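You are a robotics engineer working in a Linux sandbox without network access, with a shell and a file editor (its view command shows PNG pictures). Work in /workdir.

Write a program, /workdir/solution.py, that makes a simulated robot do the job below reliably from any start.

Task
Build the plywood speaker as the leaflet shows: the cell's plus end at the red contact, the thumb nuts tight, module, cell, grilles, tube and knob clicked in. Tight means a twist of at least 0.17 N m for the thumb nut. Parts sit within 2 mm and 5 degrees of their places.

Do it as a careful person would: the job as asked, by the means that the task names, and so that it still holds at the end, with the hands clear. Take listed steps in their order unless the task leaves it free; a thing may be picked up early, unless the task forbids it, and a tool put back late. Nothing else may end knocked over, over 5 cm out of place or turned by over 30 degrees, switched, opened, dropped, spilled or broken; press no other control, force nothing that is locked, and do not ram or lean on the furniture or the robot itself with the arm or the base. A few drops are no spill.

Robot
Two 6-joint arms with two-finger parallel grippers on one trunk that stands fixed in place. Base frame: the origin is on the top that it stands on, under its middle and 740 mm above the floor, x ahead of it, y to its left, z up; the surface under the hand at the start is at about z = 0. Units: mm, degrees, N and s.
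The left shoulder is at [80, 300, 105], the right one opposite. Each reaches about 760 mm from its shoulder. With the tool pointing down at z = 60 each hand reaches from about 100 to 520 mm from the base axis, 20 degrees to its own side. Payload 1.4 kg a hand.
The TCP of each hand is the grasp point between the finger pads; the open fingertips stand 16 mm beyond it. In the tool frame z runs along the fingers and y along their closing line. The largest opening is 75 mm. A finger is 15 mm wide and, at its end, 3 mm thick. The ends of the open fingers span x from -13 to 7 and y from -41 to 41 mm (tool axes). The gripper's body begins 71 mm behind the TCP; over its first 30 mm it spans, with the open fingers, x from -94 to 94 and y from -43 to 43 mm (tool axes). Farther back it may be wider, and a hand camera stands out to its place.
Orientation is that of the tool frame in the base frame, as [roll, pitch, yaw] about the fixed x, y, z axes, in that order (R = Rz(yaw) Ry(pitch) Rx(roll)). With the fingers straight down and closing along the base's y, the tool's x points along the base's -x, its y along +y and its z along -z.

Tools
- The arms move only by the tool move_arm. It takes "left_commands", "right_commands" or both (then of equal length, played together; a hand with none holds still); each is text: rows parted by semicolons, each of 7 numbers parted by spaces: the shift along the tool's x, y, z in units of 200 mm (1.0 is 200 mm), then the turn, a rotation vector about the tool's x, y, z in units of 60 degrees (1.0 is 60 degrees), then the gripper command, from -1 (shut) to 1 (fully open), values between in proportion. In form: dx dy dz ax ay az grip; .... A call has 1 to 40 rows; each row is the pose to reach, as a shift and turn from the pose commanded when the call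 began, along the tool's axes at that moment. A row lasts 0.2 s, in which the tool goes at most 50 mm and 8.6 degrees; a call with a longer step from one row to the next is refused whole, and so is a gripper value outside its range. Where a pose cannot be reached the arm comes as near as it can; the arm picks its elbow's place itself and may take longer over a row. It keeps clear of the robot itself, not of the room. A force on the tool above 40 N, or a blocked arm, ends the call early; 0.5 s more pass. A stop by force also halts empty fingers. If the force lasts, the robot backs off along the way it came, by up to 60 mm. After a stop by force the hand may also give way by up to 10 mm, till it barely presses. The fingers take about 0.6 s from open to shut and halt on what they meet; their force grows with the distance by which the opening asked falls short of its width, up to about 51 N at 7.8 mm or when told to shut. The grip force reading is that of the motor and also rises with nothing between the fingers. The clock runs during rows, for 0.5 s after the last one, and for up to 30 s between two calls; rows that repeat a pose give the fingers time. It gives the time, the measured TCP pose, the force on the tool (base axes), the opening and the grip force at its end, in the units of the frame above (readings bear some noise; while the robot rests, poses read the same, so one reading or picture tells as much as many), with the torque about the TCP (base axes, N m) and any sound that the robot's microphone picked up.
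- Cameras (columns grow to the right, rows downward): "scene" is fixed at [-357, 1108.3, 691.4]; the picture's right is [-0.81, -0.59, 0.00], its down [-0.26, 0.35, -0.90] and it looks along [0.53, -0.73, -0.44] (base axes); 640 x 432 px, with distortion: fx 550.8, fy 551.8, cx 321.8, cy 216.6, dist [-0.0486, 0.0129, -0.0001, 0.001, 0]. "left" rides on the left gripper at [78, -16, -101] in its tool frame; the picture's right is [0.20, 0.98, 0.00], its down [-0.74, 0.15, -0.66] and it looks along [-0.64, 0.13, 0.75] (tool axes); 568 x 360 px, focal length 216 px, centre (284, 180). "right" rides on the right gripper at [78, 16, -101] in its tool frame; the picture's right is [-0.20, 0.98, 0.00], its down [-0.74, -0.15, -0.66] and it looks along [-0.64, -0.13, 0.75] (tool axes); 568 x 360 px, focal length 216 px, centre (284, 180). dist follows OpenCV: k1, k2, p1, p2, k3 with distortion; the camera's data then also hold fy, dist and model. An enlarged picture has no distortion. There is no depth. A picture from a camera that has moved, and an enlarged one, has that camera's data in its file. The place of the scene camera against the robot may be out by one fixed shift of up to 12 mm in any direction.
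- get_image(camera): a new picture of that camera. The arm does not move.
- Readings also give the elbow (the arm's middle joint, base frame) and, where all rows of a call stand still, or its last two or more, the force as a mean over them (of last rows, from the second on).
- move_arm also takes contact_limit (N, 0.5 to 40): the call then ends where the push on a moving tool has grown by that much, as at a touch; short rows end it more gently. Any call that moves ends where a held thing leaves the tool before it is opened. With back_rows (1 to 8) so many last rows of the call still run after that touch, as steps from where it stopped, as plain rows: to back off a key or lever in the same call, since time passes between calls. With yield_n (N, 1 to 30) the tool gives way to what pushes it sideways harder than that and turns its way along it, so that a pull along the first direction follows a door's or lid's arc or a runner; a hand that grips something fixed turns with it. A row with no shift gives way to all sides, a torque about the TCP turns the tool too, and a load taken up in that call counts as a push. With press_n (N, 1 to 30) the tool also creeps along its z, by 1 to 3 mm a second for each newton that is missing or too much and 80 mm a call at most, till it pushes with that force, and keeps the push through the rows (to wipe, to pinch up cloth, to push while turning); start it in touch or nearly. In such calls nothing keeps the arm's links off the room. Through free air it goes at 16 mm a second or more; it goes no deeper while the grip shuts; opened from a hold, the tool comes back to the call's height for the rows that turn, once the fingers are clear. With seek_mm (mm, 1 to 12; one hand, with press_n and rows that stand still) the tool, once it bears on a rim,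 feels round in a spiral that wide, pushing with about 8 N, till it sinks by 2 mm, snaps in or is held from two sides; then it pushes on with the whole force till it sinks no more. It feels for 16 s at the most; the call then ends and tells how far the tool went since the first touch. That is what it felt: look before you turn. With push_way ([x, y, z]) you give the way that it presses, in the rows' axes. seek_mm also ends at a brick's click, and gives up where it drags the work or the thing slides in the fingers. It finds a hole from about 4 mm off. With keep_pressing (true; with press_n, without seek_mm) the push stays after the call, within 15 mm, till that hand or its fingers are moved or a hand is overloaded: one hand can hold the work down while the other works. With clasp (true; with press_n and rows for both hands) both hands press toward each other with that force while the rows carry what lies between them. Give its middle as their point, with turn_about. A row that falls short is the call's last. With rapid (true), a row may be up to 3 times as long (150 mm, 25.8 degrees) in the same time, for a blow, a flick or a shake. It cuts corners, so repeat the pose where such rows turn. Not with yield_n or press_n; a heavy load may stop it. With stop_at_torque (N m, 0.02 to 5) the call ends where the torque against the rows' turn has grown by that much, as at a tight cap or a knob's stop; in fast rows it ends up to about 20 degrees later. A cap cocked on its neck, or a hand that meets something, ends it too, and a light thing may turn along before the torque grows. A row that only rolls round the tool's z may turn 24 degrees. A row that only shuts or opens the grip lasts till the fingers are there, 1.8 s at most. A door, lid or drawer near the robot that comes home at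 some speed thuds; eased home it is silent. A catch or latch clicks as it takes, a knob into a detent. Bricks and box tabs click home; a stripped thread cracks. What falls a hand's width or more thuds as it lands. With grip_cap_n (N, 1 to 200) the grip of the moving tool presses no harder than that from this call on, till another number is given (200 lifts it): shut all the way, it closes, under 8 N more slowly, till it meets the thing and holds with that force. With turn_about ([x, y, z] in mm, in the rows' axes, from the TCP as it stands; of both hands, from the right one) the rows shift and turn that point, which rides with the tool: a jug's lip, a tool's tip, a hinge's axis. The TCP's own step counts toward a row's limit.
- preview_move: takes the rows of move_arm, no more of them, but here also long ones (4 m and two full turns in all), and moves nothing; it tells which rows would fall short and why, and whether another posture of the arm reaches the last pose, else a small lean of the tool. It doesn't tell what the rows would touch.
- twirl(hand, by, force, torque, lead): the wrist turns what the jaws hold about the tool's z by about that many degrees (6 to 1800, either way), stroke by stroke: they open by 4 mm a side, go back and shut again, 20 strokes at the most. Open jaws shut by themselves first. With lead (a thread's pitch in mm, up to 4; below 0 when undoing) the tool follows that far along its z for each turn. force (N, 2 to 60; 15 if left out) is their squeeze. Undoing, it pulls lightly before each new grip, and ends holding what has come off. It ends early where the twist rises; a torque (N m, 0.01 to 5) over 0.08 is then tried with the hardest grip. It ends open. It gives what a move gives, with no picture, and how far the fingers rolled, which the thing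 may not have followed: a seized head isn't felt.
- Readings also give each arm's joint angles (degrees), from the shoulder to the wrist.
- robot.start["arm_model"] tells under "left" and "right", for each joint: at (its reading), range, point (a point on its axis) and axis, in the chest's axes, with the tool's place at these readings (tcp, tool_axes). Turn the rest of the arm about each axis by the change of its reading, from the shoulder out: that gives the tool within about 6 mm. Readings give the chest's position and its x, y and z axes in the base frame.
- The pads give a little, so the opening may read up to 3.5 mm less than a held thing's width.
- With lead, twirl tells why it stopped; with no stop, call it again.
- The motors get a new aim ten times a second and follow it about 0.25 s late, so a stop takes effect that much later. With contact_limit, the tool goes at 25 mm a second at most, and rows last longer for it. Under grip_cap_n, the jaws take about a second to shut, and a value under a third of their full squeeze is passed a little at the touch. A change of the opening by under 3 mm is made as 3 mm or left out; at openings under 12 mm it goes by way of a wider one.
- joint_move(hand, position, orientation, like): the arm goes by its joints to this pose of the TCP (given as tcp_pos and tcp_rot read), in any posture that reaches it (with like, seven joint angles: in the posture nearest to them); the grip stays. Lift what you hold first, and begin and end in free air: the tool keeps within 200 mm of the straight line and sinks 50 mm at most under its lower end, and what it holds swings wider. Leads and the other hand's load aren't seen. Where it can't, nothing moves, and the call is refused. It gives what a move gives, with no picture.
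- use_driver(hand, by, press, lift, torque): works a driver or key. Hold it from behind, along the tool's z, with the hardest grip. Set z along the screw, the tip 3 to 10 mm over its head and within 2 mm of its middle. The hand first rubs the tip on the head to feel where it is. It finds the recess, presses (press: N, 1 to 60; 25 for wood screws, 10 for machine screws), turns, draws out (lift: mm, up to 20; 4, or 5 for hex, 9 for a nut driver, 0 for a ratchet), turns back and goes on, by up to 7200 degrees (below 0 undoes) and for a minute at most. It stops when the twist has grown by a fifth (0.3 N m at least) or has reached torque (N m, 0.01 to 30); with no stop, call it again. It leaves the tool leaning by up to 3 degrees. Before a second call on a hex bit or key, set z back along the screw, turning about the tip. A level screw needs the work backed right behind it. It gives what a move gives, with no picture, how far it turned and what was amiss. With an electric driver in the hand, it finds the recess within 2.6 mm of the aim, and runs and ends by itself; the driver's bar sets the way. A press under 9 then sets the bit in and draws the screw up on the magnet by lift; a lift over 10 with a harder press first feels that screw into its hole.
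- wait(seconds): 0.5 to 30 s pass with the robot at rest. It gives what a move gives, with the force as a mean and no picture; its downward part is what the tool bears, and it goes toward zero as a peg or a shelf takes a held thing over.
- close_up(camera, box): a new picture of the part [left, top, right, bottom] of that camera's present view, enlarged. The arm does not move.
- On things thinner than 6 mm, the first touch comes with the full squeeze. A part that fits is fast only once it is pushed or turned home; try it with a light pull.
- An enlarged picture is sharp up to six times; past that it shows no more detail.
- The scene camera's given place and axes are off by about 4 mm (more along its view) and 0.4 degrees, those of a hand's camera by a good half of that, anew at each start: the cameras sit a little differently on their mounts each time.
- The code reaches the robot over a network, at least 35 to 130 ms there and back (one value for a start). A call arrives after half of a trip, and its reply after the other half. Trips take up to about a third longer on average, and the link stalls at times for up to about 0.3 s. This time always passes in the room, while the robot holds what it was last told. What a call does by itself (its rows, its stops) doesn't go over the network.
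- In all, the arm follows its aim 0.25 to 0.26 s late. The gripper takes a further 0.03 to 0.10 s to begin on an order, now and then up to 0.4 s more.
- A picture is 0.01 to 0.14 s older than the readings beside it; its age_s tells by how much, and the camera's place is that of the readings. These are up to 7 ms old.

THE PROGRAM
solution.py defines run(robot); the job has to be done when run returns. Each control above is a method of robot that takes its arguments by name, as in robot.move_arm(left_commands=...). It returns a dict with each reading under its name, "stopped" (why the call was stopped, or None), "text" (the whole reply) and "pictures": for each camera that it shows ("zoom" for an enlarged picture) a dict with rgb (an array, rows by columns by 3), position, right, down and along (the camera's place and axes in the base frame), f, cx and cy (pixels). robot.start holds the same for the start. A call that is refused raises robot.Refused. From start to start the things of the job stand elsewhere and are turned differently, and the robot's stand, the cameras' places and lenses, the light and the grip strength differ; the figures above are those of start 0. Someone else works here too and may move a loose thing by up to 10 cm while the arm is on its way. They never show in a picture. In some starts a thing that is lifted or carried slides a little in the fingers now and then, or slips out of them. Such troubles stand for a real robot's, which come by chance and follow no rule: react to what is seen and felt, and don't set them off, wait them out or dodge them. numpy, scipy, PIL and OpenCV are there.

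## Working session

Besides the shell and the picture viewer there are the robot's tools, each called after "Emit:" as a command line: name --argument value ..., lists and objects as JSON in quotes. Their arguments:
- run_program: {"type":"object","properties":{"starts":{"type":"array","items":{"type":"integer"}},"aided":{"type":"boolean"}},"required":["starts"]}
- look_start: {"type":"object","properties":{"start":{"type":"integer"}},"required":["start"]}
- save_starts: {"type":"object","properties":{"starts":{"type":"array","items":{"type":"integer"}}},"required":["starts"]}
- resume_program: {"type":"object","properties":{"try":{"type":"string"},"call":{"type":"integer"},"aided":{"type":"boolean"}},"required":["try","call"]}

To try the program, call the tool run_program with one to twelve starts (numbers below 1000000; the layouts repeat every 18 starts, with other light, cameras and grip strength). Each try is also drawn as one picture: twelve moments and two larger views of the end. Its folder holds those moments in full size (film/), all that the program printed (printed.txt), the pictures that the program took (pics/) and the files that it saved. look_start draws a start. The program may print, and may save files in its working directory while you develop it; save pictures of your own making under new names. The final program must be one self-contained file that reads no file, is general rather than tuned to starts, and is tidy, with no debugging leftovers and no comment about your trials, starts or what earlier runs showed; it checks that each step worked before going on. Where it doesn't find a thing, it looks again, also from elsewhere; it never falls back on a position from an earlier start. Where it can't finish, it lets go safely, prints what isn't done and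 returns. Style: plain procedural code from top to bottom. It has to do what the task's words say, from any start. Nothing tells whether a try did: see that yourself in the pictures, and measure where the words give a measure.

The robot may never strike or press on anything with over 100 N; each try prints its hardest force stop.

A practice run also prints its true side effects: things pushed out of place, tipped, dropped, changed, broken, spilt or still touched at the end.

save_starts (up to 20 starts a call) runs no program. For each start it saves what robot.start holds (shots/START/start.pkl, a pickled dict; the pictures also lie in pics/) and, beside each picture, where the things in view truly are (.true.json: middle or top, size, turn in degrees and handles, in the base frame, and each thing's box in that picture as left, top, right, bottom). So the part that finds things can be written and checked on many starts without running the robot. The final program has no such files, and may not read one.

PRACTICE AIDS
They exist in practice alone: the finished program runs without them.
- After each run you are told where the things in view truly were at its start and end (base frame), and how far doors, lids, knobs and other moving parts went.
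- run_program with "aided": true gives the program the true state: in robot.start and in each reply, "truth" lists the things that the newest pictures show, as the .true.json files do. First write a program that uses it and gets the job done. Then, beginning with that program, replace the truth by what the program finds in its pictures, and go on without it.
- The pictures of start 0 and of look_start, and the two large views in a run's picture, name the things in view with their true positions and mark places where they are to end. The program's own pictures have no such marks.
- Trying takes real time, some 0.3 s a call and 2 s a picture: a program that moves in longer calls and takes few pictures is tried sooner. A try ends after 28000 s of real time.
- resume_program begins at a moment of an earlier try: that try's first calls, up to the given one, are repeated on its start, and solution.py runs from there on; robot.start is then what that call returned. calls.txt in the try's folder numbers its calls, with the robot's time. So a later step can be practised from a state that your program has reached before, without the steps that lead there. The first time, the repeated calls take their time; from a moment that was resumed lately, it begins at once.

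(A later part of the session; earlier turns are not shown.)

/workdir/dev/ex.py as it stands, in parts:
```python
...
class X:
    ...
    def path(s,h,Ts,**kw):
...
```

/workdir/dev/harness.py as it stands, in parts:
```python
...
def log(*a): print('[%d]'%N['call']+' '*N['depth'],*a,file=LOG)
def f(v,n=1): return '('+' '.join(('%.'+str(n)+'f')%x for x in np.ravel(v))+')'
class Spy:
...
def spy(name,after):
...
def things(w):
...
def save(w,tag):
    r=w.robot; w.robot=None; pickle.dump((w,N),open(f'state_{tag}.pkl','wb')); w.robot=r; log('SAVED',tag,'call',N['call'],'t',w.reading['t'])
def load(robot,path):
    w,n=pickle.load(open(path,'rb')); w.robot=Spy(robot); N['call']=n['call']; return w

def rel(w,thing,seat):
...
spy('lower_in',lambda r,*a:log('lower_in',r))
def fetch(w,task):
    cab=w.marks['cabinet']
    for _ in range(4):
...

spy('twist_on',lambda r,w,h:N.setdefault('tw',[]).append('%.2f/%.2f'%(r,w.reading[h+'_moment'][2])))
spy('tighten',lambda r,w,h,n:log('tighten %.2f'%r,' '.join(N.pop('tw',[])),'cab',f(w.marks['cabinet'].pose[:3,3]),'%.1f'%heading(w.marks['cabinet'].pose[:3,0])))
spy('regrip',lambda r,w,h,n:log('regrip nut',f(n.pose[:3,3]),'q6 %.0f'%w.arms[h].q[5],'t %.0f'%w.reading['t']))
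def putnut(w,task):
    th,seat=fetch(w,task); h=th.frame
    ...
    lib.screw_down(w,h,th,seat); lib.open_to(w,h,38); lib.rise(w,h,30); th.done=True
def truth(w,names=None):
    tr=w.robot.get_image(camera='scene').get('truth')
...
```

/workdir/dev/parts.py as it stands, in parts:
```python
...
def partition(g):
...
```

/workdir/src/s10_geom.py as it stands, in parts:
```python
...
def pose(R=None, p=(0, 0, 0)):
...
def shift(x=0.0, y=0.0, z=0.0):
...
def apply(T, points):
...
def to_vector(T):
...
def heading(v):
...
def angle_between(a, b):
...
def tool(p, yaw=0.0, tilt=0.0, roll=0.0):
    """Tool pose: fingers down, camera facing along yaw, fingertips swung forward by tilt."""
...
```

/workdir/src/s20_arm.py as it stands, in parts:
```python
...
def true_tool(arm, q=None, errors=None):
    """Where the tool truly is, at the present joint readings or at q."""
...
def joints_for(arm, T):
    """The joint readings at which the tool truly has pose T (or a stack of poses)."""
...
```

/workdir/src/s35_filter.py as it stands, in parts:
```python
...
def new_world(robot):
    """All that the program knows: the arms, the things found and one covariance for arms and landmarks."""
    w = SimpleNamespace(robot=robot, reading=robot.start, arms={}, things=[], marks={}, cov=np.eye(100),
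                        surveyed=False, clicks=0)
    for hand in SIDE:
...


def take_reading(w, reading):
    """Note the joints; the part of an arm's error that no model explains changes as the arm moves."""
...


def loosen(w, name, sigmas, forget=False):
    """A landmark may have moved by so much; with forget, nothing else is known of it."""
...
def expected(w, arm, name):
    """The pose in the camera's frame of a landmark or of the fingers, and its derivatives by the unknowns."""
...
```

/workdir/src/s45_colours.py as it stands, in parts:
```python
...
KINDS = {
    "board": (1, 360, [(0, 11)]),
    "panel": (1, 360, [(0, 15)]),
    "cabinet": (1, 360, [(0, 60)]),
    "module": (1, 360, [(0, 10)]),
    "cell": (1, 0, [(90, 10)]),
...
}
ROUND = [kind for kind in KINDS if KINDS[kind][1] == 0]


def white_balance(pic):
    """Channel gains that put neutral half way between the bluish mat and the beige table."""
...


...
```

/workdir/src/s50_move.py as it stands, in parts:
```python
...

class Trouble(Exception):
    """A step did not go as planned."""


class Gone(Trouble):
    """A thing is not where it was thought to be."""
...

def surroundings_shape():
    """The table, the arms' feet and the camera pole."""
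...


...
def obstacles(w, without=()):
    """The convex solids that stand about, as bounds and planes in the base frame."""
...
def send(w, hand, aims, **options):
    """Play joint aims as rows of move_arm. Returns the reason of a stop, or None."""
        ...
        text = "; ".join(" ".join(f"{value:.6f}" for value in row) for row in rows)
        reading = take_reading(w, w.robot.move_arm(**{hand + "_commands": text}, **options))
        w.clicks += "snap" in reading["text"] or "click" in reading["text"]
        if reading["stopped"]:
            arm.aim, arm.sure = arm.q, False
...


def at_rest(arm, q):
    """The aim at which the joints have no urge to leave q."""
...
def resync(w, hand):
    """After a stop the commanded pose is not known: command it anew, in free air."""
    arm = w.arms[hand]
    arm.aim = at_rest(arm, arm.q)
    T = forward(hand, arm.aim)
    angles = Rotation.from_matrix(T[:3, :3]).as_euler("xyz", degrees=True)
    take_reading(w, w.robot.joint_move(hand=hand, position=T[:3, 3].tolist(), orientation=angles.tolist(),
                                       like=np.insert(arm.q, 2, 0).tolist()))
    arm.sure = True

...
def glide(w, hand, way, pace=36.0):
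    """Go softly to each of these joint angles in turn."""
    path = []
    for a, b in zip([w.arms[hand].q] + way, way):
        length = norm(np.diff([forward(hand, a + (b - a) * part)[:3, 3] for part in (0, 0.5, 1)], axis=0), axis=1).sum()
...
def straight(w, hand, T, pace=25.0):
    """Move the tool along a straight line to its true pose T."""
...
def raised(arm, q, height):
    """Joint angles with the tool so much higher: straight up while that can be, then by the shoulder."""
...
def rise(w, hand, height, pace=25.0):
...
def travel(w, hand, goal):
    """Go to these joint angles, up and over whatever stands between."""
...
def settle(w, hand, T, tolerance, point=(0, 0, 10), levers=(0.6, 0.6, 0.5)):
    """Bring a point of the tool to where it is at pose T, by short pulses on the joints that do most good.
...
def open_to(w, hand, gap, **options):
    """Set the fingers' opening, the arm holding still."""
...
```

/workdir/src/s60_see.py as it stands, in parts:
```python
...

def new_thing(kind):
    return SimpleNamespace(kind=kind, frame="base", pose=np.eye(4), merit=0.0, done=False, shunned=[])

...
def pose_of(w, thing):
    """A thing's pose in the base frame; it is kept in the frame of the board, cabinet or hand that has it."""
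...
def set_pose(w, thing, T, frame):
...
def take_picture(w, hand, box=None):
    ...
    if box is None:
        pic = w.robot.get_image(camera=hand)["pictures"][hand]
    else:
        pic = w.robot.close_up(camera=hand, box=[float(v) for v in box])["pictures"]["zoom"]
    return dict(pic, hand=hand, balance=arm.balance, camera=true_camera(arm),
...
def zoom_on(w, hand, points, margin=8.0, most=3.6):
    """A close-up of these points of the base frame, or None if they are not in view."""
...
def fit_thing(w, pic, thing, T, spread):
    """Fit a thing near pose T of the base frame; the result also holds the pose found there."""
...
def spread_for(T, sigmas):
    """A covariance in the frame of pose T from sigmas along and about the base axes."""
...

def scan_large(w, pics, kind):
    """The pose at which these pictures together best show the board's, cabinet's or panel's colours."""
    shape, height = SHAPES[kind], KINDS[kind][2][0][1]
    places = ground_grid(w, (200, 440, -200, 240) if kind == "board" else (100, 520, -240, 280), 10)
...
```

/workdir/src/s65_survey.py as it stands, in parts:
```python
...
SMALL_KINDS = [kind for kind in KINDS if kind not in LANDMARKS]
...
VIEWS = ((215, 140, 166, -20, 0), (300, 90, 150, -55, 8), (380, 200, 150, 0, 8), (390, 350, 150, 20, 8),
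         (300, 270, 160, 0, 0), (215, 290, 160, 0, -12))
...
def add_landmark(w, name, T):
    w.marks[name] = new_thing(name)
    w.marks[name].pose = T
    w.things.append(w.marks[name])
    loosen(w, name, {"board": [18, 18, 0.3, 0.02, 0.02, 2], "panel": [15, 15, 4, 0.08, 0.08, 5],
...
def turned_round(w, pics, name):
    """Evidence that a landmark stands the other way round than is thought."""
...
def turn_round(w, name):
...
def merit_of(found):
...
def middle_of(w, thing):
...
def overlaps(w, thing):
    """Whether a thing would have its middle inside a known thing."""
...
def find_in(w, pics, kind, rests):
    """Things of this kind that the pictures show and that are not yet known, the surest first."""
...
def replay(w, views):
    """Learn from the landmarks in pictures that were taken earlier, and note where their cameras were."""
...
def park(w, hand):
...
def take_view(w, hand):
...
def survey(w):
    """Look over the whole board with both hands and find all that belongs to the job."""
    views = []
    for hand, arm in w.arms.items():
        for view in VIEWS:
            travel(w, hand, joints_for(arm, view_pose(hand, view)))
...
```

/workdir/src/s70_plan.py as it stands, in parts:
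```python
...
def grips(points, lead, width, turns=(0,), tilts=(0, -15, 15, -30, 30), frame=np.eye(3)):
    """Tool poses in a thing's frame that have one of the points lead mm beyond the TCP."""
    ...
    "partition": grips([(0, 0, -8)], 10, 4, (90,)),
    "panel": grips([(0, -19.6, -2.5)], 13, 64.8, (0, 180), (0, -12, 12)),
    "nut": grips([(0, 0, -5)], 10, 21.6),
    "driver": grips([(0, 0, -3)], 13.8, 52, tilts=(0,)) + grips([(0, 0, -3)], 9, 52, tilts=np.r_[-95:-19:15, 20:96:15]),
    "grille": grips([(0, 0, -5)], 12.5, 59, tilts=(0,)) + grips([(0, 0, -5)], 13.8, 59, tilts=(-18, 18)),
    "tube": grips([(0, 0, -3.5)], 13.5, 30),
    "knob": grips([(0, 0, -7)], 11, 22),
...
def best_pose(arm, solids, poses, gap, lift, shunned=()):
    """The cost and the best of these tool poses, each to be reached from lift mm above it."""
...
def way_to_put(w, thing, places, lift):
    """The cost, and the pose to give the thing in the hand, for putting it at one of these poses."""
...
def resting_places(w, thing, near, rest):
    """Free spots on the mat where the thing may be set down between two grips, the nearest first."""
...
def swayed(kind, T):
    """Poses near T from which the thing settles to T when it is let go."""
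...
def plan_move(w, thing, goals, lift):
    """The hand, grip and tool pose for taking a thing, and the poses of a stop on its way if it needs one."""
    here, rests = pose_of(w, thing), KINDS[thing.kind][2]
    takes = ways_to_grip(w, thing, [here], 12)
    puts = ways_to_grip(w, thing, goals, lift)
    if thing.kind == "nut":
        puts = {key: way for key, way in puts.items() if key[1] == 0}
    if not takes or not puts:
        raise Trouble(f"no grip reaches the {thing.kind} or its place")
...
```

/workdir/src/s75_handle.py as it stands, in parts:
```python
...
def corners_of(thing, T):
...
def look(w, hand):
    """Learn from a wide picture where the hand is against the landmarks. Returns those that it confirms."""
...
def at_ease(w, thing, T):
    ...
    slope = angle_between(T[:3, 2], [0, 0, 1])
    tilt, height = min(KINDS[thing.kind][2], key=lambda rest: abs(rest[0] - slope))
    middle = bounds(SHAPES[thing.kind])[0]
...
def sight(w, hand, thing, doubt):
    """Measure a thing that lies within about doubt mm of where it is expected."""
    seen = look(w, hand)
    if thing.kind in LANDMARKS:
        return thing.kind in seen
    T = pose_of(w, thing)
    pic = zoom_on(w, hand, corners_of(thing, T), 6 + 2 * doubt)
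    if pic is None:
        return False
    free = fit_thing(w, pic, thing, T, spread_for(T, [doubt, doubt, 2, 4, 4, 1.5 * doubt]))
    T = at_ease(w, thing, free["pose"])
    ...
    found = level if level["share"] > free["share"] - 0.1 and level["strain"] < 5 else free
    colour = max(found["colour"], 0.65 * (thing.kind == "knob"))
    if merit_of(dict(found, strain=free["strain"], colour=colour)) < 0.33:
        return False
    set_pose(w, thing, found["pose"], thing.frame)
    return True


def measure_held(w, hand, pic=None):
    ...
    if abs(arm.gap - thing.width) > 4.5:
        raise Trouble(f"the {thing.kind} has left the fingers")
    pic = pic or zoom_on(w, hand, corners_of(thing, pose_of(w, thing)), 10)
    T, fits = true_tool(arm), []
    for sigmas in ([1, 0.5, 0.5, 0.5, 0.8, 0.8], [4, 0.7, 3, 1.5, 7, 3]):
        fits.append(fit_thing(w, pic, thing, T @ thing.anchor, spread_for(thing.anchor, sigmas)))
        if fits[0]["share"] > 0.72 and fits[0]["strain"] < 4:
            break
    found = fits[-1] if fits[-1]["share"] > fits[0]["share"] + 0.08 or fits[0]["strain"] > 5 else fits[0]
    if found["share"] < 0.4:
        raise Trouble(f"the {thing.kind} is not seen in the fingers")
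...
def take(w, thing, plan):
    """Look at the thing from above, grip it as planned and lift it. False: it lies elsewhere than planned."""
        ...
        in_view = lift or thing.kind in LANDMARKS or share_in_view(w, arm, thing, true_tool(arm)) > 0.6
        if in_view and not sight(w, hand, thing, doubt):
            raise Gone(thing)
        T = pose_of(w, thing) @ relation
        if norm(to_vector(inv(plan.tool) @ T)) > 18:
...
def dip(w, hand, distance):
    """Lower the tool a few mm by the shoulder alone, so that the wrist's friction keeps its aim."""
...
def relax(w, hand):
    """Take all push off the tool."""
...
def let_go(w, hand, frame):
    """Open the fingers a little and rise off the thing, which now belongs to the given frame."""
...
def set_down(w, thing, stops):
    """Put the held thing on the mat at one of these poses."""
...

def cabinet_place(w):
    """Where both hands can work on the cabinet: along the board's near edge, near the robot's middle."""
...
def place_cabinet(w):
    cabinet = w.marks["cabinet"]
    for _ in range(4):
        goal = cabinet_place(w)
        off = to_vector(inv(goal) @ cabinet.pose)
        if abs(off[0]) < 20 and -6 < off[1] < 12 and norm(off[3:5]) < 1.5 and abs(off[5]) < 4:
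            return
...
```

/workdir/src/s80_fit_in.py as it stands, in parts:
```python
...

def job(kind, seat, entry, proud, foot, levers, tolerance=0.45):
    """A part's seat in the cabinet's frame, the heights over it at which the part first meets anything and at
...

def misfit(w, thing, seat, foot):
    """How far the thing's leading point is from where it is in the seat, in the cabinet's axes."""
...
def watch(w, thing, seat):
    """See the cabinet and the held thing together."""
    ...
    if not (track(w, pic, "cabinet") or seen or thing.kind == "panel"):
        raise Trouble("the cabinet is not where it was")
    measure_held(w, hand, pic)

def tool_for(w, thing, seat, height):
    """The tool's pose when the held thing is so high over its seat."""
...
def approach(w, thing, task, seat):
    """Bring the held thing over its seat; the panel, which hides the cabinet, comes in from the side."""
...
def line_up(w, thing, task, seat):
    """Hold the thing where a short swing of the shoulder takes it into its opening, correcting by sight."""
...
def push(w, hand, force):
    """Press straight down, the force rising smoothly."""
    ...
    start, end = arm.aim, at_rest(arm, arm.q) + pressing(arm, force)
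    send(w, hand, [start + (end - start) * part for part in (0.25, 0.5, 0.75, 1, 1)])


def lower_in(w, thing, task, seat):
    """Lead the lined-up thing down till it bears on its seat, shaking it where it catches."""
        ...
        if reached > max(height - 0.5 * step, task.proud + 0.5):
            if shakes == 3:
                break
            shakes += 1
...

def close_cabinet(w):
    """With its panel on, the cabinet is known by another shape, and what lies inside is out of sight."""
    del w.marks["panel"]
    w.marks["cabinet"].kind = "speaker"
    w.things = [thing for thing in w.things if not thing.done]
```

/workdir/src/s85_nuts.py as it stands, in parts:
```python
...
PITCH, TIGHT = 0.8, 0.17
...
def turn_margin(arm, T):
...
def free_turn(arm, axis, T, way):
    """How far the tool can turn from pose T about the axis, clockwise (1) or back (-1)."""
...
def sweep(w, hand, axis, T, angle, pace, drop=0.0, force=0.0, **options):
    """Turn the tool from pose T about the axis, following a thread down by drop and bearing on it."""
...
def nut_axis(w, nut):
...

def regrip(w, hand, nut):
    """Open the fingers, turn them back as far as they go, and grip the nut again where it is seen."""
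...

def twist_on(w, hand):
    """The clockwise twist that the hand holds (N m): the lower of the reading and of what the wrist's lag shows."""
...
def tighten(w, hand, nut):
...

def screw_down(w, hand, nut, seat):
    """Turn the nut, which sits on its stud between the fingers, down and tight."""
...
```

```bash
cd /workdir
python3 - <<'E'
import re
def sub(p,a,b,n=1):
    s=open(p).read(); assert a in s,(p,a); open(p,'w').write(s.replace(a,b) if n==0 else s.replace(a,b,n))
# sounds in every reply
sub('src/s50_move.py','''        w.clicks += "snap" in reading["text"] or "click" in reading["text"]\n''','')
sub('src/s35_filter.py','''def take_reading(w, reading):''','''def call(w, control, **arguments):
    """Use one of the robot's controls, and count the clicks that are heard."""
    try:
        reply = getattr(w.robot, control)(**arguments)
    except w.robot.Refused as refusal:
        for arm in w.arms.values():
            arm.aim, arm.sure = arm.q, False
        raise Trouble(f"{control} was refused: {refusal}") from refusal
    heard = reply["text"].partition("heard:")[2].partition("\\n")[0]
    w.clicks += "snap" in heard or "click" in heard
    return reply


def take_reading(w, reading):''')
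sub('src/s50_move.py','''w.robot.move_arm(**{hand''','''call(w, "move_arm", **{hand''')
sub('src/s50_move.py','''    take_reading(w, w.robot.joint_move(hand=hand, position=T[:3, 3].tolist(), orientation=angles.tolist(),
                                       like=np.insert(arm.q, 2, 0).tolist()))''','''    take_reading(w, call(w, "joint_move", hand=hand, position=T[:3, 3].tolist(), orientation=angles.tolist(),
                         like=np.insert(arm.q, 2, 0).tolist()))''')
sub('src/s50_move.py','''    arm.aim = at_rest(arm, arm.q)
    T = forward''','''    arm.aim = np.clip(at_rest(arm, arm.q), LOWEST + 0.3, HIGHEST - 0.3)
    T = forward''')
sub('src/s60_see.py','w.robot.get_image(camera=hand)','call(w, "get_image", camera=hand)')
sub('src/s60_see.py','w.robot.close_up(camera=hand,','call(w, "close_up", camera=hand,')
s=open('src/s50_move.py').read()
a=s.index('class Trouble'); b=s.index('def surroundings_shape'); cls=s[a:b]
open('src/s50_move.py','w').write(s[:a]+s[b:])
open('src/s00_head.py','a').write('\n\n'+cls.rstrip()+'\n')
sub('src/s50_move.py','''    path = []
    for a, b in zip([w.arms[hand].q] + way, way):''','''    path, way = [], [np.clip(q, LOWEST + 1, HIGHEST - 1) for q in way]
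    for a, b in zip([w.arms[hand].q] + way, way):''')
# sight returns its merit, and checks which way the cell points
sub('src/s75_handle.py','''    """Measure a thing that lies within about doubt mm of where it is expected."""
    seen = look(w, hand)
    if thing.kind in LANDMARKS:
        return thing.kind in seen
    T = pose_of(w, thing)
    pic = zoom_on(w, hand, corners_of(thing, T), 6 + 2 * doubt)
    if pic is None:
        return False
''','''    """Measure a thing that lies within about doubt mm of where it is expected. Returns how sure that is, or 0."""
    seen = look(w, hand)
    if thing.kind in LANDMARKS:
        return float(thing.kind in seen)
    T = pose_of(w, thing)
    pic = zoom_on(w, hand, corners_of(thing, T), 6 + 2 * doubt)
    if pic is None:
        return 0.0
''')
sub('src/s75_handle.py','''    colour = max(found["colour"], 0.65 * (thing.kind == "knob"))
    if merit_of(dict(found, strain=free["strain"], colour=colour)) < 0.33:
        return False
    set_pose(w, thing, found["pose"], thing.frame)
    return True
''','''    if thing.kind == "cell":
        T = found["pose"] @ pose(rx(180), (0, 0, -1.8))
        found = max(found, fit_thing(w, pic, thing, T, spread_for(T, [1, 1, 1, 1, 1, 1])), key=lambda end: end["colour"])
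    merit = merit_of(dict(found, strain=free["strain"], colour=max(found["colour"], 0.65 * (thing.kind == "knob"))))
    if merit < 0.33:
        return 0.0
    set_pose(w, thing, found["pose"], thing.frame)
    return merit
''')
sub('src/s75_handle.py','''        raise Trouble(f"the {thing.kind} has left the fingers")''','''        raise Trouble(f"the {thing.kind} has slipped from the fingers")''')
sub('src/s75_handle.py','''    for sigmas in ([1, 0.5, 0.5, 0.5, 0.8, 0.8], [4, 0.7, 3, 1.5, 7, 3]):
        fits.append(fit_thing(w, pic, thing, T @ thing.anchor, spread_for(thing.anchor, sigmas)))
        if fits[0]["share"] > 0.72 and fits[0]["strain"] < 4:
            break
    found = fits[-1] if fits[-1]["share"] > fits[0]["share"] + 0.08 or fits[0]["strain"] > 5 else fits[0]
''','''    for sigmas, enough in (([1, 0.5, 0.5, 0.5, 0.8, 0.8], 0.72), ([4, 0.7, 3, 1.5, 7, 3], 0.55), ([8, 1, 6, 3, 18, 5], 0)):
        fits.append(fit_thing(w, pic, thing, T @ thing.anchor, spread_for(thing.anchor, sigmas)))
        if fits[-1]["share"] > enough and fits[-1]["strain"] < 4:
            break
    found = fits[int(np.argmax([found["share"] - 0.08 * n - 0.2 * (found["strain"] > 5) for n, found in enumerate(fits)]))]
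''')
sub('src/s70_plan.py','"tube": grips([(0, 0, -3.5)], 13.5, 30)','"tube": grips([(0, 0, -3.5)], 15, 30, tilts=(0,)) + grips([(0, 0, -3.5)], 15.5, 30, tilts=(-15, 15))')
sub('src/s70_plan.py','''13, 64.8, (0, 180), (0, -12, 12)),''','''13, 64.8, (0, 180), (0, -12, 12))
    + grips([(0, -19.6, -2.5)], 14.5, 64.8, (0, 180), (1,)),''')
sub('src/s70_plan.py','''    if thing.kind == "nut":
        puts = {key: way for key, way in puts.items() if key[1] == 0}
''','')
sub('src/s60_see.py','''def scan_large(w, pics, kind):
    """The pose at which these pictures together best show the board's, cabinet's or panel's colours."""
    shape, height = SHAPES[kind], KINDS[kind][2][0][1]''','''def scan_large(w, pics, kind):
    """The pose at which these pictures together best show the board's, cabinet's or panel's colours."""
    shape, height = SHAPES[kind], KINDS[kind.replace("speaker", "cabinet")][2][0][1]''')
# put_aside
sub('src/s75_handle.py','''def cabinet_place(w):''','''def put_aside(w, thing):
    """Set the held thing down on the nearest free spot, in whichever way it can be done."""
    for rest in rests_of(thing.kind):
        for stop in itertools.islice(resting_places(w, thing, pose_of(w, thing)[:3, 3], rest), 60):
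            if way_to_put(w, thing, swayed(thing.kind, stop), 10)[0] < 12:
                set_down(w, thing, swayed(thing.kind, stop))
                return
    raise Trouble(f"there is no place to set the {thing.kind} down")


def cabinet_place(w):''')
sub('src/s45_colours.py','''ROUND = [''','''FALLEN = {"module": [(0, 2)], "tube": [(81, 16), (180, 0)], "nut": [(90, 10.8), (180, 0)], "partition": [(90, 2)],
          "driver": [(180, 0)], "grille": [(180, 0)], "knob": [(90, 11), (180, 0)], "panel": [(0, 5)]}
ROUND = [''')
sub('src/s45_colours.py','''def white_balance(pic):''','''def rests_of(kind):
    return KINDS[kind][2] + FALLEN.get(kind, [])


def white_balance(pic):''')
sub('src/s75_handle.py','min(KINDS[thing.kind][2], key=lambda rest: abs(rest[0] - slope))','min(rests_of(thing.kind), key=lambda rest: abs(rest[0] - slope))')
sub('src/s70_plan.py','here, rests = pose_of(w, thing), KINDS[thing.kind][2]','here, rests = pose_of(w, thing), rests_of(thing.kind)')
sub('src/s75_handle.py','''    cabinet = w.marks["cabinet"]
    for _ in range(4):
        goal = cabinet_place(w)''','''    cabinet = w.marks["cabinet"]
    if cabinet.frame in SIDE:
        put_aside(w, cabinet)
    for _ in range(4):
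        goal = cabinet_place(w)''')
E
cat > src/s78_search.py <<'E'
# ---------------------------------------------------------------- looking for what is missing

def view_towards(w, point, tried):
    """A view of a point from the handiest posture that is unlike those tried, or None."""
    ways, solids = [], obstacles(w)
    for hand, arm in w.arms.items():
        ahead = shift(*-apply(arm.mount, [0, -95, 225]))
        poses = np.array([tool(point, yaw, tilt) @ ahead for yaw in range(0, 360, 20) for tilt in (-12, 0, 15, 30, 45)])
        ways.append((*best_pose(arm, solids, poses, 75, 0, [q for other, q in tried if other == hand]), hand))
    _, T, hand = min(ways, key=lambda way: way[0])
    if T is None:
        return None
    park(w, OTHER[hand])
    w.arms[hand].grip = 1.0
    travel(w, hand, joints_for(w.arms[hand], T))
    tried.append((hand, w.arms[hand].q))
    look(w, hand)
    return take_view(w, hand)


def search_spots(w, near):
    """Points to look at: round the given one first, then all over the table."""
    board = w.marks["board"].pose
    wide = sorted(apply(board, [(x, y, 0) for x in (-150, 0, 150) for y in (-400, -200, 0, 200, 400)]),
                  key=lambda spot: norm(spot[:2] - near[:2]))
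    return [np.r_[near[:2] + offset, 11] for offset in ((0, 0), (70, 0), (-70, 0), (0, 80), (0, -80))] + wide


def find_small(w, kind, near):
    """Look for a thing of this kind till one is found that is not yet known."""
    tried = []
    for spot in search_spots(w, near):
        view = view_towards(w, spot, tried)
        sightings = find_in(w, view.pics[1:], kind, rests_of(kind)) if view else []
        sightings = [thing for thing in sightings if thing.merit > -0.2 and not overlaps(w, thing)][:4]
        for thing in sightings:
            thing.merit = sight(w, view.hand, thing, 3)
            thing.merit *= all(norm(middle_of(w, thing) - place) > 10 for place in w.mirages) and not overlaps(w, thing)
        best = max(sightings, key=lambda thing: thing.merit, default=None)
        if best and best.merit > 0.5:
            w.things.append(best)
            return best
    raise Trouble(f"a {kind} is not to be found")


def find_large(w, name):
    """Look for the cabinet or the panel after it has been moved."""
    thing, tried, views = w.marks[name], [], []
    for spot in search_spots(w, thing.pose[:3, 3])[:8]:
        loosen(w, name, [3, 3, 1, 0.5, 0.5, 2])
        views += filter(None, [view_towards(w, spot, tried)])
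        if views and name in look(w, views[-1].hand):
            return
        if len(views) > 1:
            T = scan_large(w, [view.pics[0] for view in views], thing.kind)
            thing.pose = T if T[:3, 0] @ thing.pose[:3, 0] > 0 else T @ TURN_ROUND
            loosen(w, name, [12, 12, 8, 3, 3, 5], forget=True)
            if name in look(w, views[-1].hand):
                replay(w, views)
                if turned_round(w, [pic for view in views for pic in view.pics[1:]], name) > 20:
                    turn_round(w, name)
                return
    raise Trouble(f"the {name} is not to be found")


def find_again(w, thing):
    """Find a thing that has been moved, has fallen or was never where it seemed to be."""
    for name, mark in w.marks.items():
        if mark is thing:
            find_large(w, name)
            return
    w.things = [other for other in w.things if other is not thing]
    if not thing.touched:
        w.mirages.append(middle_of(w, thing))
    find_small(w, thing.kind, middle_of(w, thing))
E
grep -n "mirages\|touched" src/*.py | head
```

```text
src/s78_search.py:38:            thing.merit *= all(norm(middle_of(w, thing) - place) > 10 for place in w.mirages) and not overlaps(w, thing)
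src/s78_search.py:73:    if not thing.touched:
src/s78_search.py:74:        w.mirages.append(middle_of(w, thing))
```

```bash
cd /workdir && python3 - <<'E'
def sub(p,a,b,n=1):
    s=open(p).read(); assert a in s,(p,a); open(p,'w').write(s.replace(a,b,n))
sub('src/s78_search.py','''            thing.merit *= all(norm(middle_of(w, thing) - place) > 10 for place in w.mirages) and not overlaps(w, thing)
''','''            thing.merit *= sum(norm(middle_of(w, thing) - place) < 10 for place in w.mirages) < 3 and not overlaps(w, thing)
''')
sub('src/s78_search.py','''    if not thing.touched:
        w.mirages.append(middle_of(w, thing))
    find_small(w, thing.kind, middle_of(w, thing))
''','''    w.mirages.append(middle_of(w, thing))
    found = find_small(w, thing.kind, w.mirages[-1])
    if norm(middle_of(w, found) - w.mirages[-1]) < 10:
        found.shunned = thing.shunned
''')
sub('src/s35_filter.py','surveyed=False, clicks=0)','surveyed=False, clicks=0, mirages=[])')
sub('src/s75_handle.py','''        if in_view and not sight(w, hand, thing, doubt):
            raise Gone(thing)''','''        if in_view and not sight(w, hand, thing, doubt):
            thing.shunned.append(arm.q)
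            raise Gone(thing)''')
# jobs
s=open('src/s80_fit_in.py').read()
a=s.index('def job('); b=s.index('def misfit')
s=s[:a]+'''def job(kind, seat, entry, proud, foot, levers, tolerance=0.45, press=None):
    """A part's seat in the cabinet's frame, the heights over it at which the part first meets anything and at
    which it rests till it is pressed, the point that leads the way, how turns weigh against shifts, and for a
    part that clicks the height over its origin and the opening at which fingertips can press on it."""
    return SimpleNamespace(kind=kind, seat=seat, entry=entry, proud=proud, foot=np.array(foot, float), levers=levers,
                           tolerance=tolerance, clear=4.5 if kind == "panel" else 2.5, press=press, thing=None, clicks=0)


def list_jobs():
    """The parts in the leaflet's order."""
    jobs = [job("cell", pose(ry(90), (0, 22, -35)), 16, 3, (0, 0, 0), (0.1, 0.4, 0.3), 0.5, press=(9.1, 0)),
            job("module", shift(0, -24, -20.4), 5, 2, (0, -10, 0), (0.2, 0.3, 0.35), 0.4, press=(12, 7.5))]
    jobs += [job("partition", shift(x, 0, 0), 45.7, 0, (0, 0, -46), (0.6, 0.3, 0.5), 0.35) for x in (44, -44)]
    jobs += [job("panel", shift(0, 0, 5), 15, 0, (0, 0, -5), (0.5, 0.8, 2.0), 0.6)]
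    jobs += [job("nut", shift(123 * a, 40 * b, 20), 10, 4.5, (0, 0, -15), (0.3, 0.3, 0.02)) for a, b in CORNERS]
    jobs += [job("driver", shift(x, 0, 11), 28, 0, (0, 0, -20), (0.4, 0.4, 0.02), 0.8) for x in (84, -84)]
    jobs += [job("grille", shift(x, 0, 15), 6, 2, (0, 0, -10), (0.5, 0.5, 0.02), press=(0, 53)) for x in (84, -84)]
    return jobs + [job("knob", shift(0, -24, 23.3), 12, 2, (0, 0, -16), (0.3, 0.3, 0.02), press=(0, 0)),
                   job("tube", shift(0, 22, 12), 23, 2, (0, 0, -30), (0.3, 0.3, 0.02), press=(0, 21.5))]


'''+s[b:]
s=s.replace('''        raise Trouble("the cabinet is not where it was")
    measure_held''','''        raise Gone(cabinet)
    measure_held''').replace('''            raise Trouble("the cabinet is not where it was")
''','''            raise Gone(w.marks["cabinet"])
''')
s=s.replace('''    send(w, hand, [start + (end - start) * part for part in (0.25, 0.5, 0.75, 1, 1)])''','''    return send(w, hand, [start + (end - start) * part for part in (0.25, 0.5, 0.75, 1, 1)])''')
s=s.replace('''            if shakes == 3:
                break''','''            if shakes == 2:
                break''')
a=s.index('def close_cabinet')
s=s[:a]+'''def lead_in(w, thing, task, seat):
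    """Lead the held thing into its seat; where it catches, draw it back and try a little to the side."""
    hand = thing.frame
    approach(w, thing, task, seat)
    for x, y in ((0, 0), (0, 0), (0.7, 0), (-0.7, 0), (0, 0.7), (0, -0.7)):
        line_up(w, thing, task, shift(x, y) @ seat)
        if lower_in(w, thing, task, seat):
            return
        straight(w, hand, tool_for(w, thing, seat, task.entry + task.clear + 2))
        watch(w, thing, seat)
    thing.shunned.append(w.arms[hand].q)
    raise Trouble(f"the {thing.kind} does not go into its place")


def push_home(w, hand, task):
    """Push harder and harder till the part clicks; one without a click only needs a light push."""
    for force in (6, 12, 18, 24, 30, 35, 39, 54) if task.press else (6, 12):
        if task.press and w.clicks > task.clicks or push(w, hand, force):
            break
    relax(w, hand)


def hover_over(w, thing, poses, gap, doubt=2.5):
    """Bring a hand over the best of these tool poses, given in the thing's frame, and see the thing from there."""
    solids = obstacles(w, [thing])
    ways = [(*best_pose(arm, solids, pose_of(w, thing) @ poses, gap, 15, thing.shunned), hand) for hand, arm in w.arms.items()]
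    _, T, hand = min(ways, key=lambda way: way[0])
    if T is None:
        raise Trouble(f"no hand reaches the {thing.kind}")
    arm, relation = w.arms[hand], inv(pose_of(w, thing)) @ T
    park(w, OTHER[hand])
    arm.grip = max(gap, 38) / 37.5 - 1
    travel(w, hand, raised(arm, joints_for(arm, T), 32))
    if not sight(w, hand, thing, doubt) and not sight(w, hand, thing, 2 * doubt):
        thing.shunned.append(arm.q)
        raise Gone(thing)
    return hand, pose_of(w, thing) @ relation


def press_on(w, task):
    """Press a part that lies in its seat with the fingertips."""
    thing, (top, gap) = task.thing, task.press or (0, 0)
    T, along = pose_of(w, thing), heading(w.marks["cabinet"].pose[:3, 0])
    yaws = {"cell": (0, 90, 180, 270), "module": (0, 90, 180, 270), "partition": (0, 180)}.get(thing.kind, range(0, 360, 15))
    poses = [inv(T) @ tool(T[:3, 3] + [0, 0, top + 16], along + yaw) @ shift(-1.3) for yaw in yaws]
    hand, T = hover_over(w, thing, np.array(poses), gap)
    open_to(w, hand, gap)
    straight(w, hand, shift(z=3) @ T)
    settle(w, hand, shift(z=3) @ T, 0.6, (0, 0, 16), (0.3, 0.3, 0.1))
    dip(w, hand, 5)
    push_home(w, hand, task)
    thing.shunned.append(w.arms[hand].q)
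    rise(w, hand, 32)
    open_to(w, hand, max(gap, 38))
    sight(w, hand, thing, 2)


'''+s[a:]
open('src/s80_fit_in.py','w').write(s)
s=open('src/s85_nuts.py').read()
a=s.index('def regrip'); b=s.index('def twist_on')
s=s[:a]+'''def turning_grips(w, nut):
    """Tool poses, in the nut's frame, that lie in about the longest stroke that either hand can make."""
    axis, strokes = nut_axis(w, nut), []
    for arm, yaw in itertools.product(w.arms.values(), range(0, 360, 30)):
        T = tool(axis[:3, 3] + [0, 0, 5], yaw)
        if turn_margin(arm, T) > 0:
            strokes.append((free_turn(arm, axis, T, 1) + free_turn(arm, axis, T, -1), arm.hand, inv(pose_of(w, nut)) @ T))
    if not strokes:
        raise Trouble("no hand can turn the nut")
    longest, hand, _ = max(strokes, key=lambda stroke: stroke[0])
    return hand, np.array([T for angle, other, T in strokes if other == hand and angle > longest - 15])


def regrip(w, hand, nut, way=1):
    """Open the fingers, wind them up for a stroke this way, and grip the nut again where it is seen."""
    arm = w.arms[hand]
    open_to(w, hand, 38)
    if not arm.sure:
        resync(w, hand)
    axis, T = nut_axis(w, nut), true_tool(arm)
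    sweep(w, hand, axis, T, -way * free_turn(arm, axis, T, -way), 7.5)
    loosen(w, "cabinet", [1.5, 1.5, 0, 0, 0, 0.8])
    if not sight(w, hand, nut, 1.5) and not sight(w, hand, nut, 5):
        raise Gone(nut)
    T = tool(pose_of(w, nut)[:3, 3] + [0, 0, 5], heading(-true_tool(arm)[:3, 0]))
    settle(w, hand, T, 0.7, (0, 0, 10), (0.3, 0.3, 0.02))
    open_to(w, hand, 0)
    if abs(arm.gap - 20.7) > 2.5:
        raise Trouble("the fingers missed the nut")


def stroke(w, hand, nut, way, **options):
    """Turn the gripped nut as far as the arm can. Returns the angle, and whether the twist rose."""
    arm = w.arms[hand]
    axis, T = nut_axis(w, nut), true_tool(arm)
    angle = way * free_turn(arm, axis, T, way)
    stiff = sweep(w, hand, axis, T, angle, 7.5, angle * PITCH / 360, 2, **options)
    return abs(to_vector(inv(T) @ true_tool(arm))[5]), bool(stiff)


'''+s[b:]
a=s.index('def screw_down')
s=s[:a]+'''def screw_down(w, task):
    """Turn the nut that sits on its stud down and tight, with the hand that has the longer stroke."""
    nut = task.thing
    hand, poses = turning_grips(w, nut)
    _, T = hover_over(w, nut, poses, 38, hands=[hand])
    straight(w, hand, T)
    total, heights, stiff = 0, [], False
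    while total < 3300:
        regrip(w, hand, nut)
        heights.append(misfit(w, nut, task.seat, (0, 0, 0))[2])
        if stiff and tighten(w, hand, nut) > 1.4 * TIGHT:
            if min(heights[-3:]) < 2:
                open_to(w, hand, 38)
                rise(w, hand, 32)
                return
            regrip(w, hand, nut, -1)
            stroke(w, hand, nut, -1)
            raise Trouble("the nut jams before it is down")
        angle, stiff = stroke(w, hand, nut, 1, stop_at_torque=0.15)
        total += max(angle, 50)
    raise Trouble("the nut does not get tight")
'''
open('src/s85_nuts.py','w').write(s)
sub('src/s80_fit_in.py','def hover_over(w, thing, poses, gap, doubt=2.5):','def hover_over(w, thing, poses, gap, hands=tuple(SIDE)):')
sub('src/s80_fit_in.py','''    ways = [(*best_pose(arm, solids, pose_of(w, thing) @ poses, gap, 15, thing.shunned), hand) for hand, arm in w.arms.items()]''','''    ways = [(*best_pose(w.arms[hand], solids, pose_of(w, thing) @ poses, gap, 15, thing.shunned), hand) for hand in hands]''')
sub('src/s80_fit_in.py','if not sight(w, hand, thing, doubt) and not sight(w, hand, thing, 2 * doubt):','if not sight(w, hand, thing, 2.5) and not sight(w, hand, thing, 5):')
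E
cat > src/s90_run.py <<'E'
# ---------------------------------------------------------------- the job

def held_thing(w):
    return next((arm.held for arm in w.arms.values() if arm.held), None)


def next_part(w, task):
    """The loose thing of the task's kind that lies nearest to its seat."""
    goal = apply(w.marks["cabinet"].pose, task.seat[:3, 3])
    loose = [thing for thing in w.things if thing.kind == task.kind and not thing.done]
    return min(loose, key=lambda thing: norm(middle_of(w, thing) - goal)) if loose else find_small(w, task.kind, goal)


def fetch(w, task):
    """Get a part into a hand in a way that lets it go into its seat. Returns it, and the seat as it will lie there."""
    cabinet = w.marks["cabinet"]
    for _ in range(8):
        thing, stops = held_thing(w), None
        if thing is None:
            thing = next_part(w, task)
            plan = plan_move(w, thing, [cabinet.pose @ task.seat], task.entry + 4)
            if not take(w, thing, plan):
                continue
            stops = plan.stops
        cost, T = way_to_put(w, thing, [cabinet.pose @ task.seat], task.entry + 4)
        if stops and way_to_put(w, thing, stops, 10)[1] is not None:
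            set_down(w, thing, stops)
        elif cost < 25:
            return thing, inv(cabinet.pose) @ T
        else:
            put_aside(w, thing)
    raise Trouble(f"no grip takes the {task.kind} to its place")


def seat_error(w, task):
    """How far the part is from its seat, in mm along the cabinet's axes, and in degrees."""
    T = inv(w.marks["cabinet"].pose) @ pose_of(w, task.thing)
    return T[:3, 3] - task.seat[:3, 3], angle_between(T[:3, 2], task.seat[:3, 2])


def install(w, task):
    """Put one part in its place and make it fast; after a trouble this goes on where it was."""
    if task.thing is None:
        thing, seat = fetch(w, task)
        hand, task.clicks = thing.frame, w.clicks
        lead_in(w, thing, task, seat)
        if thing.kind != "nut":
            push_home(w, hand, task)
            watch(w, thing, seat)
        task.thing = thing
        let_go(w, hand, "cabinet")
        if thing.kind == "panel":
            close_cabinet(w)
            return
        if not sight(w, hand, thing, 2) and not sight(w, hand, thing, 5):
            raise Gone(thing)
    for _ in range(4):
        off, tilt = seat_error(w, task)
        if norm(off[:2]) > 4.5 or off[2] > task.proud + 4 or tilt > 10:
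            task.thing = None
            raise Trouble(f"the {task.kind} does not sit in its place")
        if task.kind == "nut":
            screw_down(w, task)
            return
        if w.clicks > task.clicks if task.press else off[2] < 1.6:
            return
        press_on(w, task)
    raise Trouble(f"the {task.kind} does not go home")


def clear_hands(w):
    """Lift the hands off the work. Returns a thing that has slipped from the fingers, if any."""
    lost = None
    for hand, arm in w.arms.items():
        if arm.held and abs(arm.gap - arm.held.width) > 4.5:
            lost, arm.held = arm.held, None
            set_pose(w, lost, pose_of(w, lost), "base" if lost.kind in LANDMARKS else "board")
        if true_tool(arm)[2, 3] < 135:
            relax(w, hand)
            if arm.held is None and arm.grip < -0.99:
                open_to(w, hand, arm.gap + 14)
            rise(w, hand, min(50, 140 - true_tool(arm)[2, 3]))
    return lost


def persist(w, step, *arguments):
    """Do a step; after a trouble lift the hands, find what is missing and try again."""
    missing = []
    for attempt in range(10):
        try:
            if attempt:
                missing += filter(None, [clear_hands(w)])
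            while missing:
                find_again(w, missing.pop())
            step(w, *arguments)
            return
        except Trouble as trouble:
            print("trouble:", trouble)
            if isinstance(trouble, Gone):
                missing.append(trouble.thing)
                for task in arguments:
                    task.thing = None if task.thing is trouble.thing else task.thing
    raise Trouble("too many troubles")


def find_the_rest(w):
    for kind in SMALL_KINDS:
        while sum(thing.kind == kind for thing in w.things) < KINDS[kind][0]:
            find_small(w, kind, w.marks["board"].pose[:3, 3])


def leave(w):
    """Put down what is still held and take both hands away."""
    clear_hands(w)
    if held_thing(w):
        put_aside(w, held_thing(w))
    for hand in SIDE:
        park(w, hand)


def run(robot):
    w, jobs = new_world(robot), list_jobs()
    try:
        persist(w, survey)
        persist(w, find_the_rest)
        persist(w, place_cabinet)
        while jobs:
            persist(w, install, jobs[0])
            jobs.pop(0).thing.done = True
    except Trouble as trouble:
        print(f"Stopped: {trouble}. Not done:", ", ".join(task.kind for task in jobs))
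    try:
        persist(w, leave)
    except Trouble:
        print("Not done: taking the hands clear")
E
cat dev/lib.py | head -30
```

```text
# loads all src/s*.py into this namespace + dev helpers
import glob,pickle,json,time
for _f in sorted(glob.glob('/workdir/src/s*.py')): exec(compile(open(_f).read(),_f,'exec'))
np.set_printoptions(precision=2,suppress=True,linewidth=170)
cv2.setNumThreads(1)
def camT(p): return pose(Rotation.from_matrix(np.array([p['right'],p['down'],p['along']]).T).as_matrix(),p['position'])
def draw(pic,items,sc=1,box=None,gamma=0.7):
    im=(255*(pic['rgb'][...,::-1]/255.)**gamma).astype(np.uint8); x0=y0=0
    if box: x0,y0,x1,y1=box; im=im[y0:y1,x0:x1]
    im=cv2.resize(im,None,fx=sc,fy=sc,interpolation=cv2.INTER_CUBIC if sc>=1 else cv2.INTER_AREA)
    for k,it in enumerate(items):
        pts,_=visible_edges(pic,it[0],it[1],it[2] if len(it)>2 else ())
        for u,v in (project(pic,apply(it[1],pts))-[x0,y0]+0.5)*sc-0.5:
            cv2.circle(im,(int(round(u*16)),int(round(v*16))),14,[(0,255,0),(255,0,255),(0,255,255),(0,0,255)][k%4],-1,cv2.LINE_AA,4)
    return im
def small(p,n=3):
    q={k:v for k,v in p.items() if k not in('tones','distances')}
    q.update(rgb=cv2.resize(p['rgb'],None,fx=1/n,fy=1/n,interpolation=cv2.INTER_AREA),f=p['f']/n,cx=p['cx']/n,cy=p['cy']/n); return q
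from mont import mont
```

```bash
cd /workdir && python3 - <<'E'
def sub(p,a,b,n=1):
    s=open(p).read(); assert a in s,(p,a); open(p,'w').write(s.replace(a,b,n))
sub('src/s78_search.py','''    w.arms[hand].grip = 1.0
''','''    if w.arms[hand].held is None:
        w.arms[hand].grip = 1.0
''')
sub('src/s78_search.py','''        sightings = [thing for thing in sightings if thing.merit > -0.2 and not overlaps(w, thing)][:4]
        for thing in sightings:
            thing.merit = sight(w, view.hand, thing, 3)
            thing.merit *= sum(norm(middle_of(w, thing) - place) < 10 for place in w.mirages) < 3 and not overlaps(w, thing)
''','''        sightings = [thing for thing in sightings if thing.merit > -0.2 and not overlaps(w, thing)][:4]
        if view and w.task and w.task.kind == kind and len(tried) < 3:
            sightings.append(new_thing(kind, "cabinet", shift(z=w.task.proud) @ w.task.seat))
        for thing in sightings:
            thing.merit = sight(w, view.hand, thing, 3)
            thing.merit *= sum(norm(middle_of(w, thing) - place) < 10 for place in w.mirages) < 3
''')
sub('src/s60_see.py','''def new_thing(kind):
    return SimpleNamespace(kind=kind, frame="base", pose=np.eye(4), merit=0.0, done=False, shunned=[])''','''def new_thing(kind, frame="base", T=np.eye(4)):
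    return SimpleNamespace(kind=kind, frame=frame, pose=T, merit=0.0, done=False, shunned=[], misses=0)''')
sub('src/s65_survey.py','''    w.marks[name] = new_thing(name)
    w.marks[name].pose = T
''','''    w.marks[name] = new_thing(name, "base", T)
''')
sub('src/s65_survey.py','''    views = []
    for hand, arm in w.arms.items():
        for view in VIEWS:''','''    views = []
    for hand, arm in w.arms.items():
        for view in VIEWS:''')
sub('src/s35_filter.py','clicks=0, mirages=[])','clicks=0, mirages=[], task=None)')
sub('src/s80_fit_in.py','''    if not sight(w, hand, thing, 2.5) and not sight(w, hand, thing, 5):
        thing.shunned.append(arm.q)
        raise Gone(thing)
    return hand, pose_of(w, thing) @ relation
''','''    sight_in_seat(w, hand, thing, 2.5)
    return hand, pose_of(w, thing) @ relation
''')
sub('src/s80_fit_in.py','''def hover_over(''','''def sight_in_seat(w, hand, thing, doubt):
    """Measure a part that has been put in; it counts as gone only when looks from elsewhere miss it too."""
    if sight(w, hand, thing, doubt) or sight(w, hand, thing, 5):
        thing.misses = 0
        return
    thing.shunned.append(w.arms[hand].q)
    thing.misses += 1
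    raise Gone(thing) if thing.misses > 2 else Trouble(f"the {thing.kind} is not seen in its place")


def hover_over(''')
sub('src/s85_nuts.py','''    if not sight(w, hand, nut, 1.5) and not sight(w, hand, nut, 5):
        raise Gone(nut)
''','''    sight_in_seat(w, hand, nut, 1.5)
''')
sub('src/s80_fit_in.py','''    relax(w, hand)
    watch(w, thing, seat)
    return misfit''','''    relax(w, hand)
    if clicked(w, task):
        return True
    watch(w, thing, seat)
    return misfit''')
sub('src/s80_fit_in.py','''def lower_in(''','''def clicked(w, task):
    return task.press is not None and w.clicks > task.clicks


def lower_in(''')
sub('src/s80_fit_in.py','if task.press and w.clicks > task.clicks or push(w, hand, force):','if clicked(w, task) or push(w, hand, force):')
s=open('src/s90_run.py').read()
a=s.index('def seat_error'); b=s.index('def clear_hands')
s=s[:a]+'''def height_in_seat(w, task, thing):
    """How high a thing stands over the task's seat, or None if it does not lie in it."""
    T = inv(w.marks["cabinet"].pose) @ pose_of(w, thing)
    off = T[:3, 3] - task.seat[:3, 3]
    inside = norm(off[:2]) < 4.5 and off[2] < task.proud + 4 and angle_between(T[:3, 2], task.seat[:3, 2]) < 10
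    return off[2] if inside and thing.kind == task.kind and thing.frame not in SIDE else None


def install(w, task):
    """Put one part in its place and make it fast; after a trouble this goes on where it was."""
    if task.thing is None:
        task.thing = next((thing for thing in w.things if height_in_seat(w, task, thing) is not None), None)
    if task.thing is None:
        thing, seat = fetch(w, task)
        hand = thing.frame
        lead_in(w, thing, task, seat)
        if thing.kind != "nut":
            push_home(w, hand, task)
        task.thing, thing.shunned = thing, []
        let_go(w, hand, "cabinet")
        if thing.kind != "panel":
            sight(w, hand, thing, 2)
    if task.kind == "panel":
        close_cabinet(w)
        return
    for _ in range(4):
        height = height_in_seat(w, task, task.thing)
        if clicked(w, task):
            return
        if height is None:
            task.thing = None
            raise Trouble(f"the {task.kind} does not sit in its place")
        if task.kind == "nut":
            screw_down(w, task)
            return
        if task.press is None and height < 1.6:
            return
        press_on(w, task)
    raise Trouble(f"the {task.kind} does not go home")


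'''+s[b:]
a=s.index('def find_the_rest')
s=s[:a]+'''def find_the_rest(w):
    """Look for what the survey has missed; what stays hidden is looked for again when its turn comes."""
    for kind in SMALL_KINDS:
        for _ in range(KINDS[kind][0] - sum(thing.kind == kind for thing in w.things)):
            try:
                find_small(w, kind, w.marks["board"].pose[:3, 3])
            except Trouble as trouble:
                print("trouble:", trouble)


def leave(w):
    """Put down what is still held and take both hands away."""
    for _ in range(3):
        try:
            clear_hands(w)
            if held_thing(w):
                put_aside(w, held_thing(w))
            for hand in SIDE:
                park(w, hand)
            return
        except Trouble as trouble:
            print("trouble:", trouble)
    print("Not done: taking the hands clear")


def build(w, jobs):
    try:
        if not w.surveyed:
            persist(w, survey)
            find_the_rest(w)
            persist(w, place_cabinet)
        while jobs:
            w.task, jobs[0].clicks = jobs[0], w.clicks
            persist(w, install, jobs[0])
            jobs.pop(0).thing.done = True
    except Trouble as trouble:
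        print(f"Stopped: {trouble}. Not done:", ", ".join(task.kind for task in jobs))
    leave(w)


def run(robot):
    build(new_world(robot), list_jobs())
'''
open('src/s90_run.py','w').write(s)
sub('src/s80_fit_in.py','''    del w.marks["panel"]
''','''    w.marks.pop("panel").done = True
''')
# harness
s=open('dev/harness.py').read()
a=s.index('def fetch(w,task)'); b=s.index("spy('twist_on'"); s=s[:a]+s[b:]
a=s.index('def putnut'); b=s.index('def truth'); s=s[:a]+s[b:]
s=s.replace("pickle.dump((w,N),","pickle.dump((w,dict(N,jobs=len(JOBS))),").replace("N['call']=n['call']; return w","N['call']=n['call']; del JOBS[:len(JOBS)-n.get('jobs',15)]; return w")
s=s.replace("spy('regrip',lambda r,w,h,n:","spy('regrip',lambda r,w,h,n,*a:")
s+='''
JOBS=list_jobs()
def _print(*a): log('PRINT',*a); print('[%d]'%N['call'],*a)
lib.print=_print
_install=lib.install
def install(w,task):
    if not hasattr(task,'began'): task.began=1; save(w,'%02d'%(15-len(JOBS))); log('=====',task.kind,'t=%.0f'%w.reading['t'],'wall %.0f'%(time.time()-T0))
    _install(w,task)
    if task.kind!='panel': log('FINAL',task.kind,rel(w,task.thing,task.seat@pose(rz(heading((inv(task.seat)@inv(w.marks['cabinet'].pose)@pose_of(w,task.thing))[:3,0])))))
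lib.install=install; T0=time.time()
_survey=lib.survey
def survey(w):
    _study=lib.study_views
    def study(w,views): r=w.robot; w.robot=None; pickle.dump((w,views),open('views.pkl','wb')); w.robot=r; _study(w,views)
    lib.study_views=study; _survey(w); lib.study_views=_study; things(w); save(w,'survey')
lib.survey=survey
spy('find_small',lambda t,w,k,n:log('FOUND',k,f(pose_of(w,t)[:3,3]),'tilt %.0f merit %.2f'%(angle_between(pose_of(w,t)[:3,2],[0,0,1]),t.merit)))
spy('find_large',lambda t,w,k:log('FOUND',k,f(w.marks[k].pose[:3,3]),'%.1f'%heading(w.marks[k].pose[:3,0])))
def go(robot,state=None):
    w=load(robot,state) if state else new_world(Spy(robot))
    try: lib.build(w,JOBS)
    finally: log('END t=%.0f wall %.0f cpu %.0f'%(w.reading['t'],time.time()-T0,time.process_time())); save(w,'end')
'''
open('dev/harness.py','w').write(s)
E
cat > solution.py <<'E'
import sys; sys.path.insert(0,'/workdir/dev')
from harness import *
def run(robot): go(robot)
E
cat > dev/st.sh <<'E'
#!/bin/bash
# st.sh RUN : short status of every start of a run
for d in /workdir/runs/$1*; do echo "## $(basename $d)"; grep -E "PRINT|FOUND|END|  ! .*(stopped|thud|crack|fell|short)" $d/log.txt | grep -v "torque grew" | cut -c1-${2:-140} | head -${3:-14}; done
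E
chmod +x dev/st.sh; python3 -m pyflakes src/s90_run.py 2>/dev/null | head -0; cat src/s*.py > /tmp/all.py; python3 -m pyflakes /tmp/all.py || python3 -c "compile(open('/tmp/all.py').read(),'a','exec')"; df -h /workdir | tail -1; du -sh runs
```

```text
/dev/vda        252G  3.7G   78G   5% /
1.9G	runs
python3.13: No module named pyflakes
```

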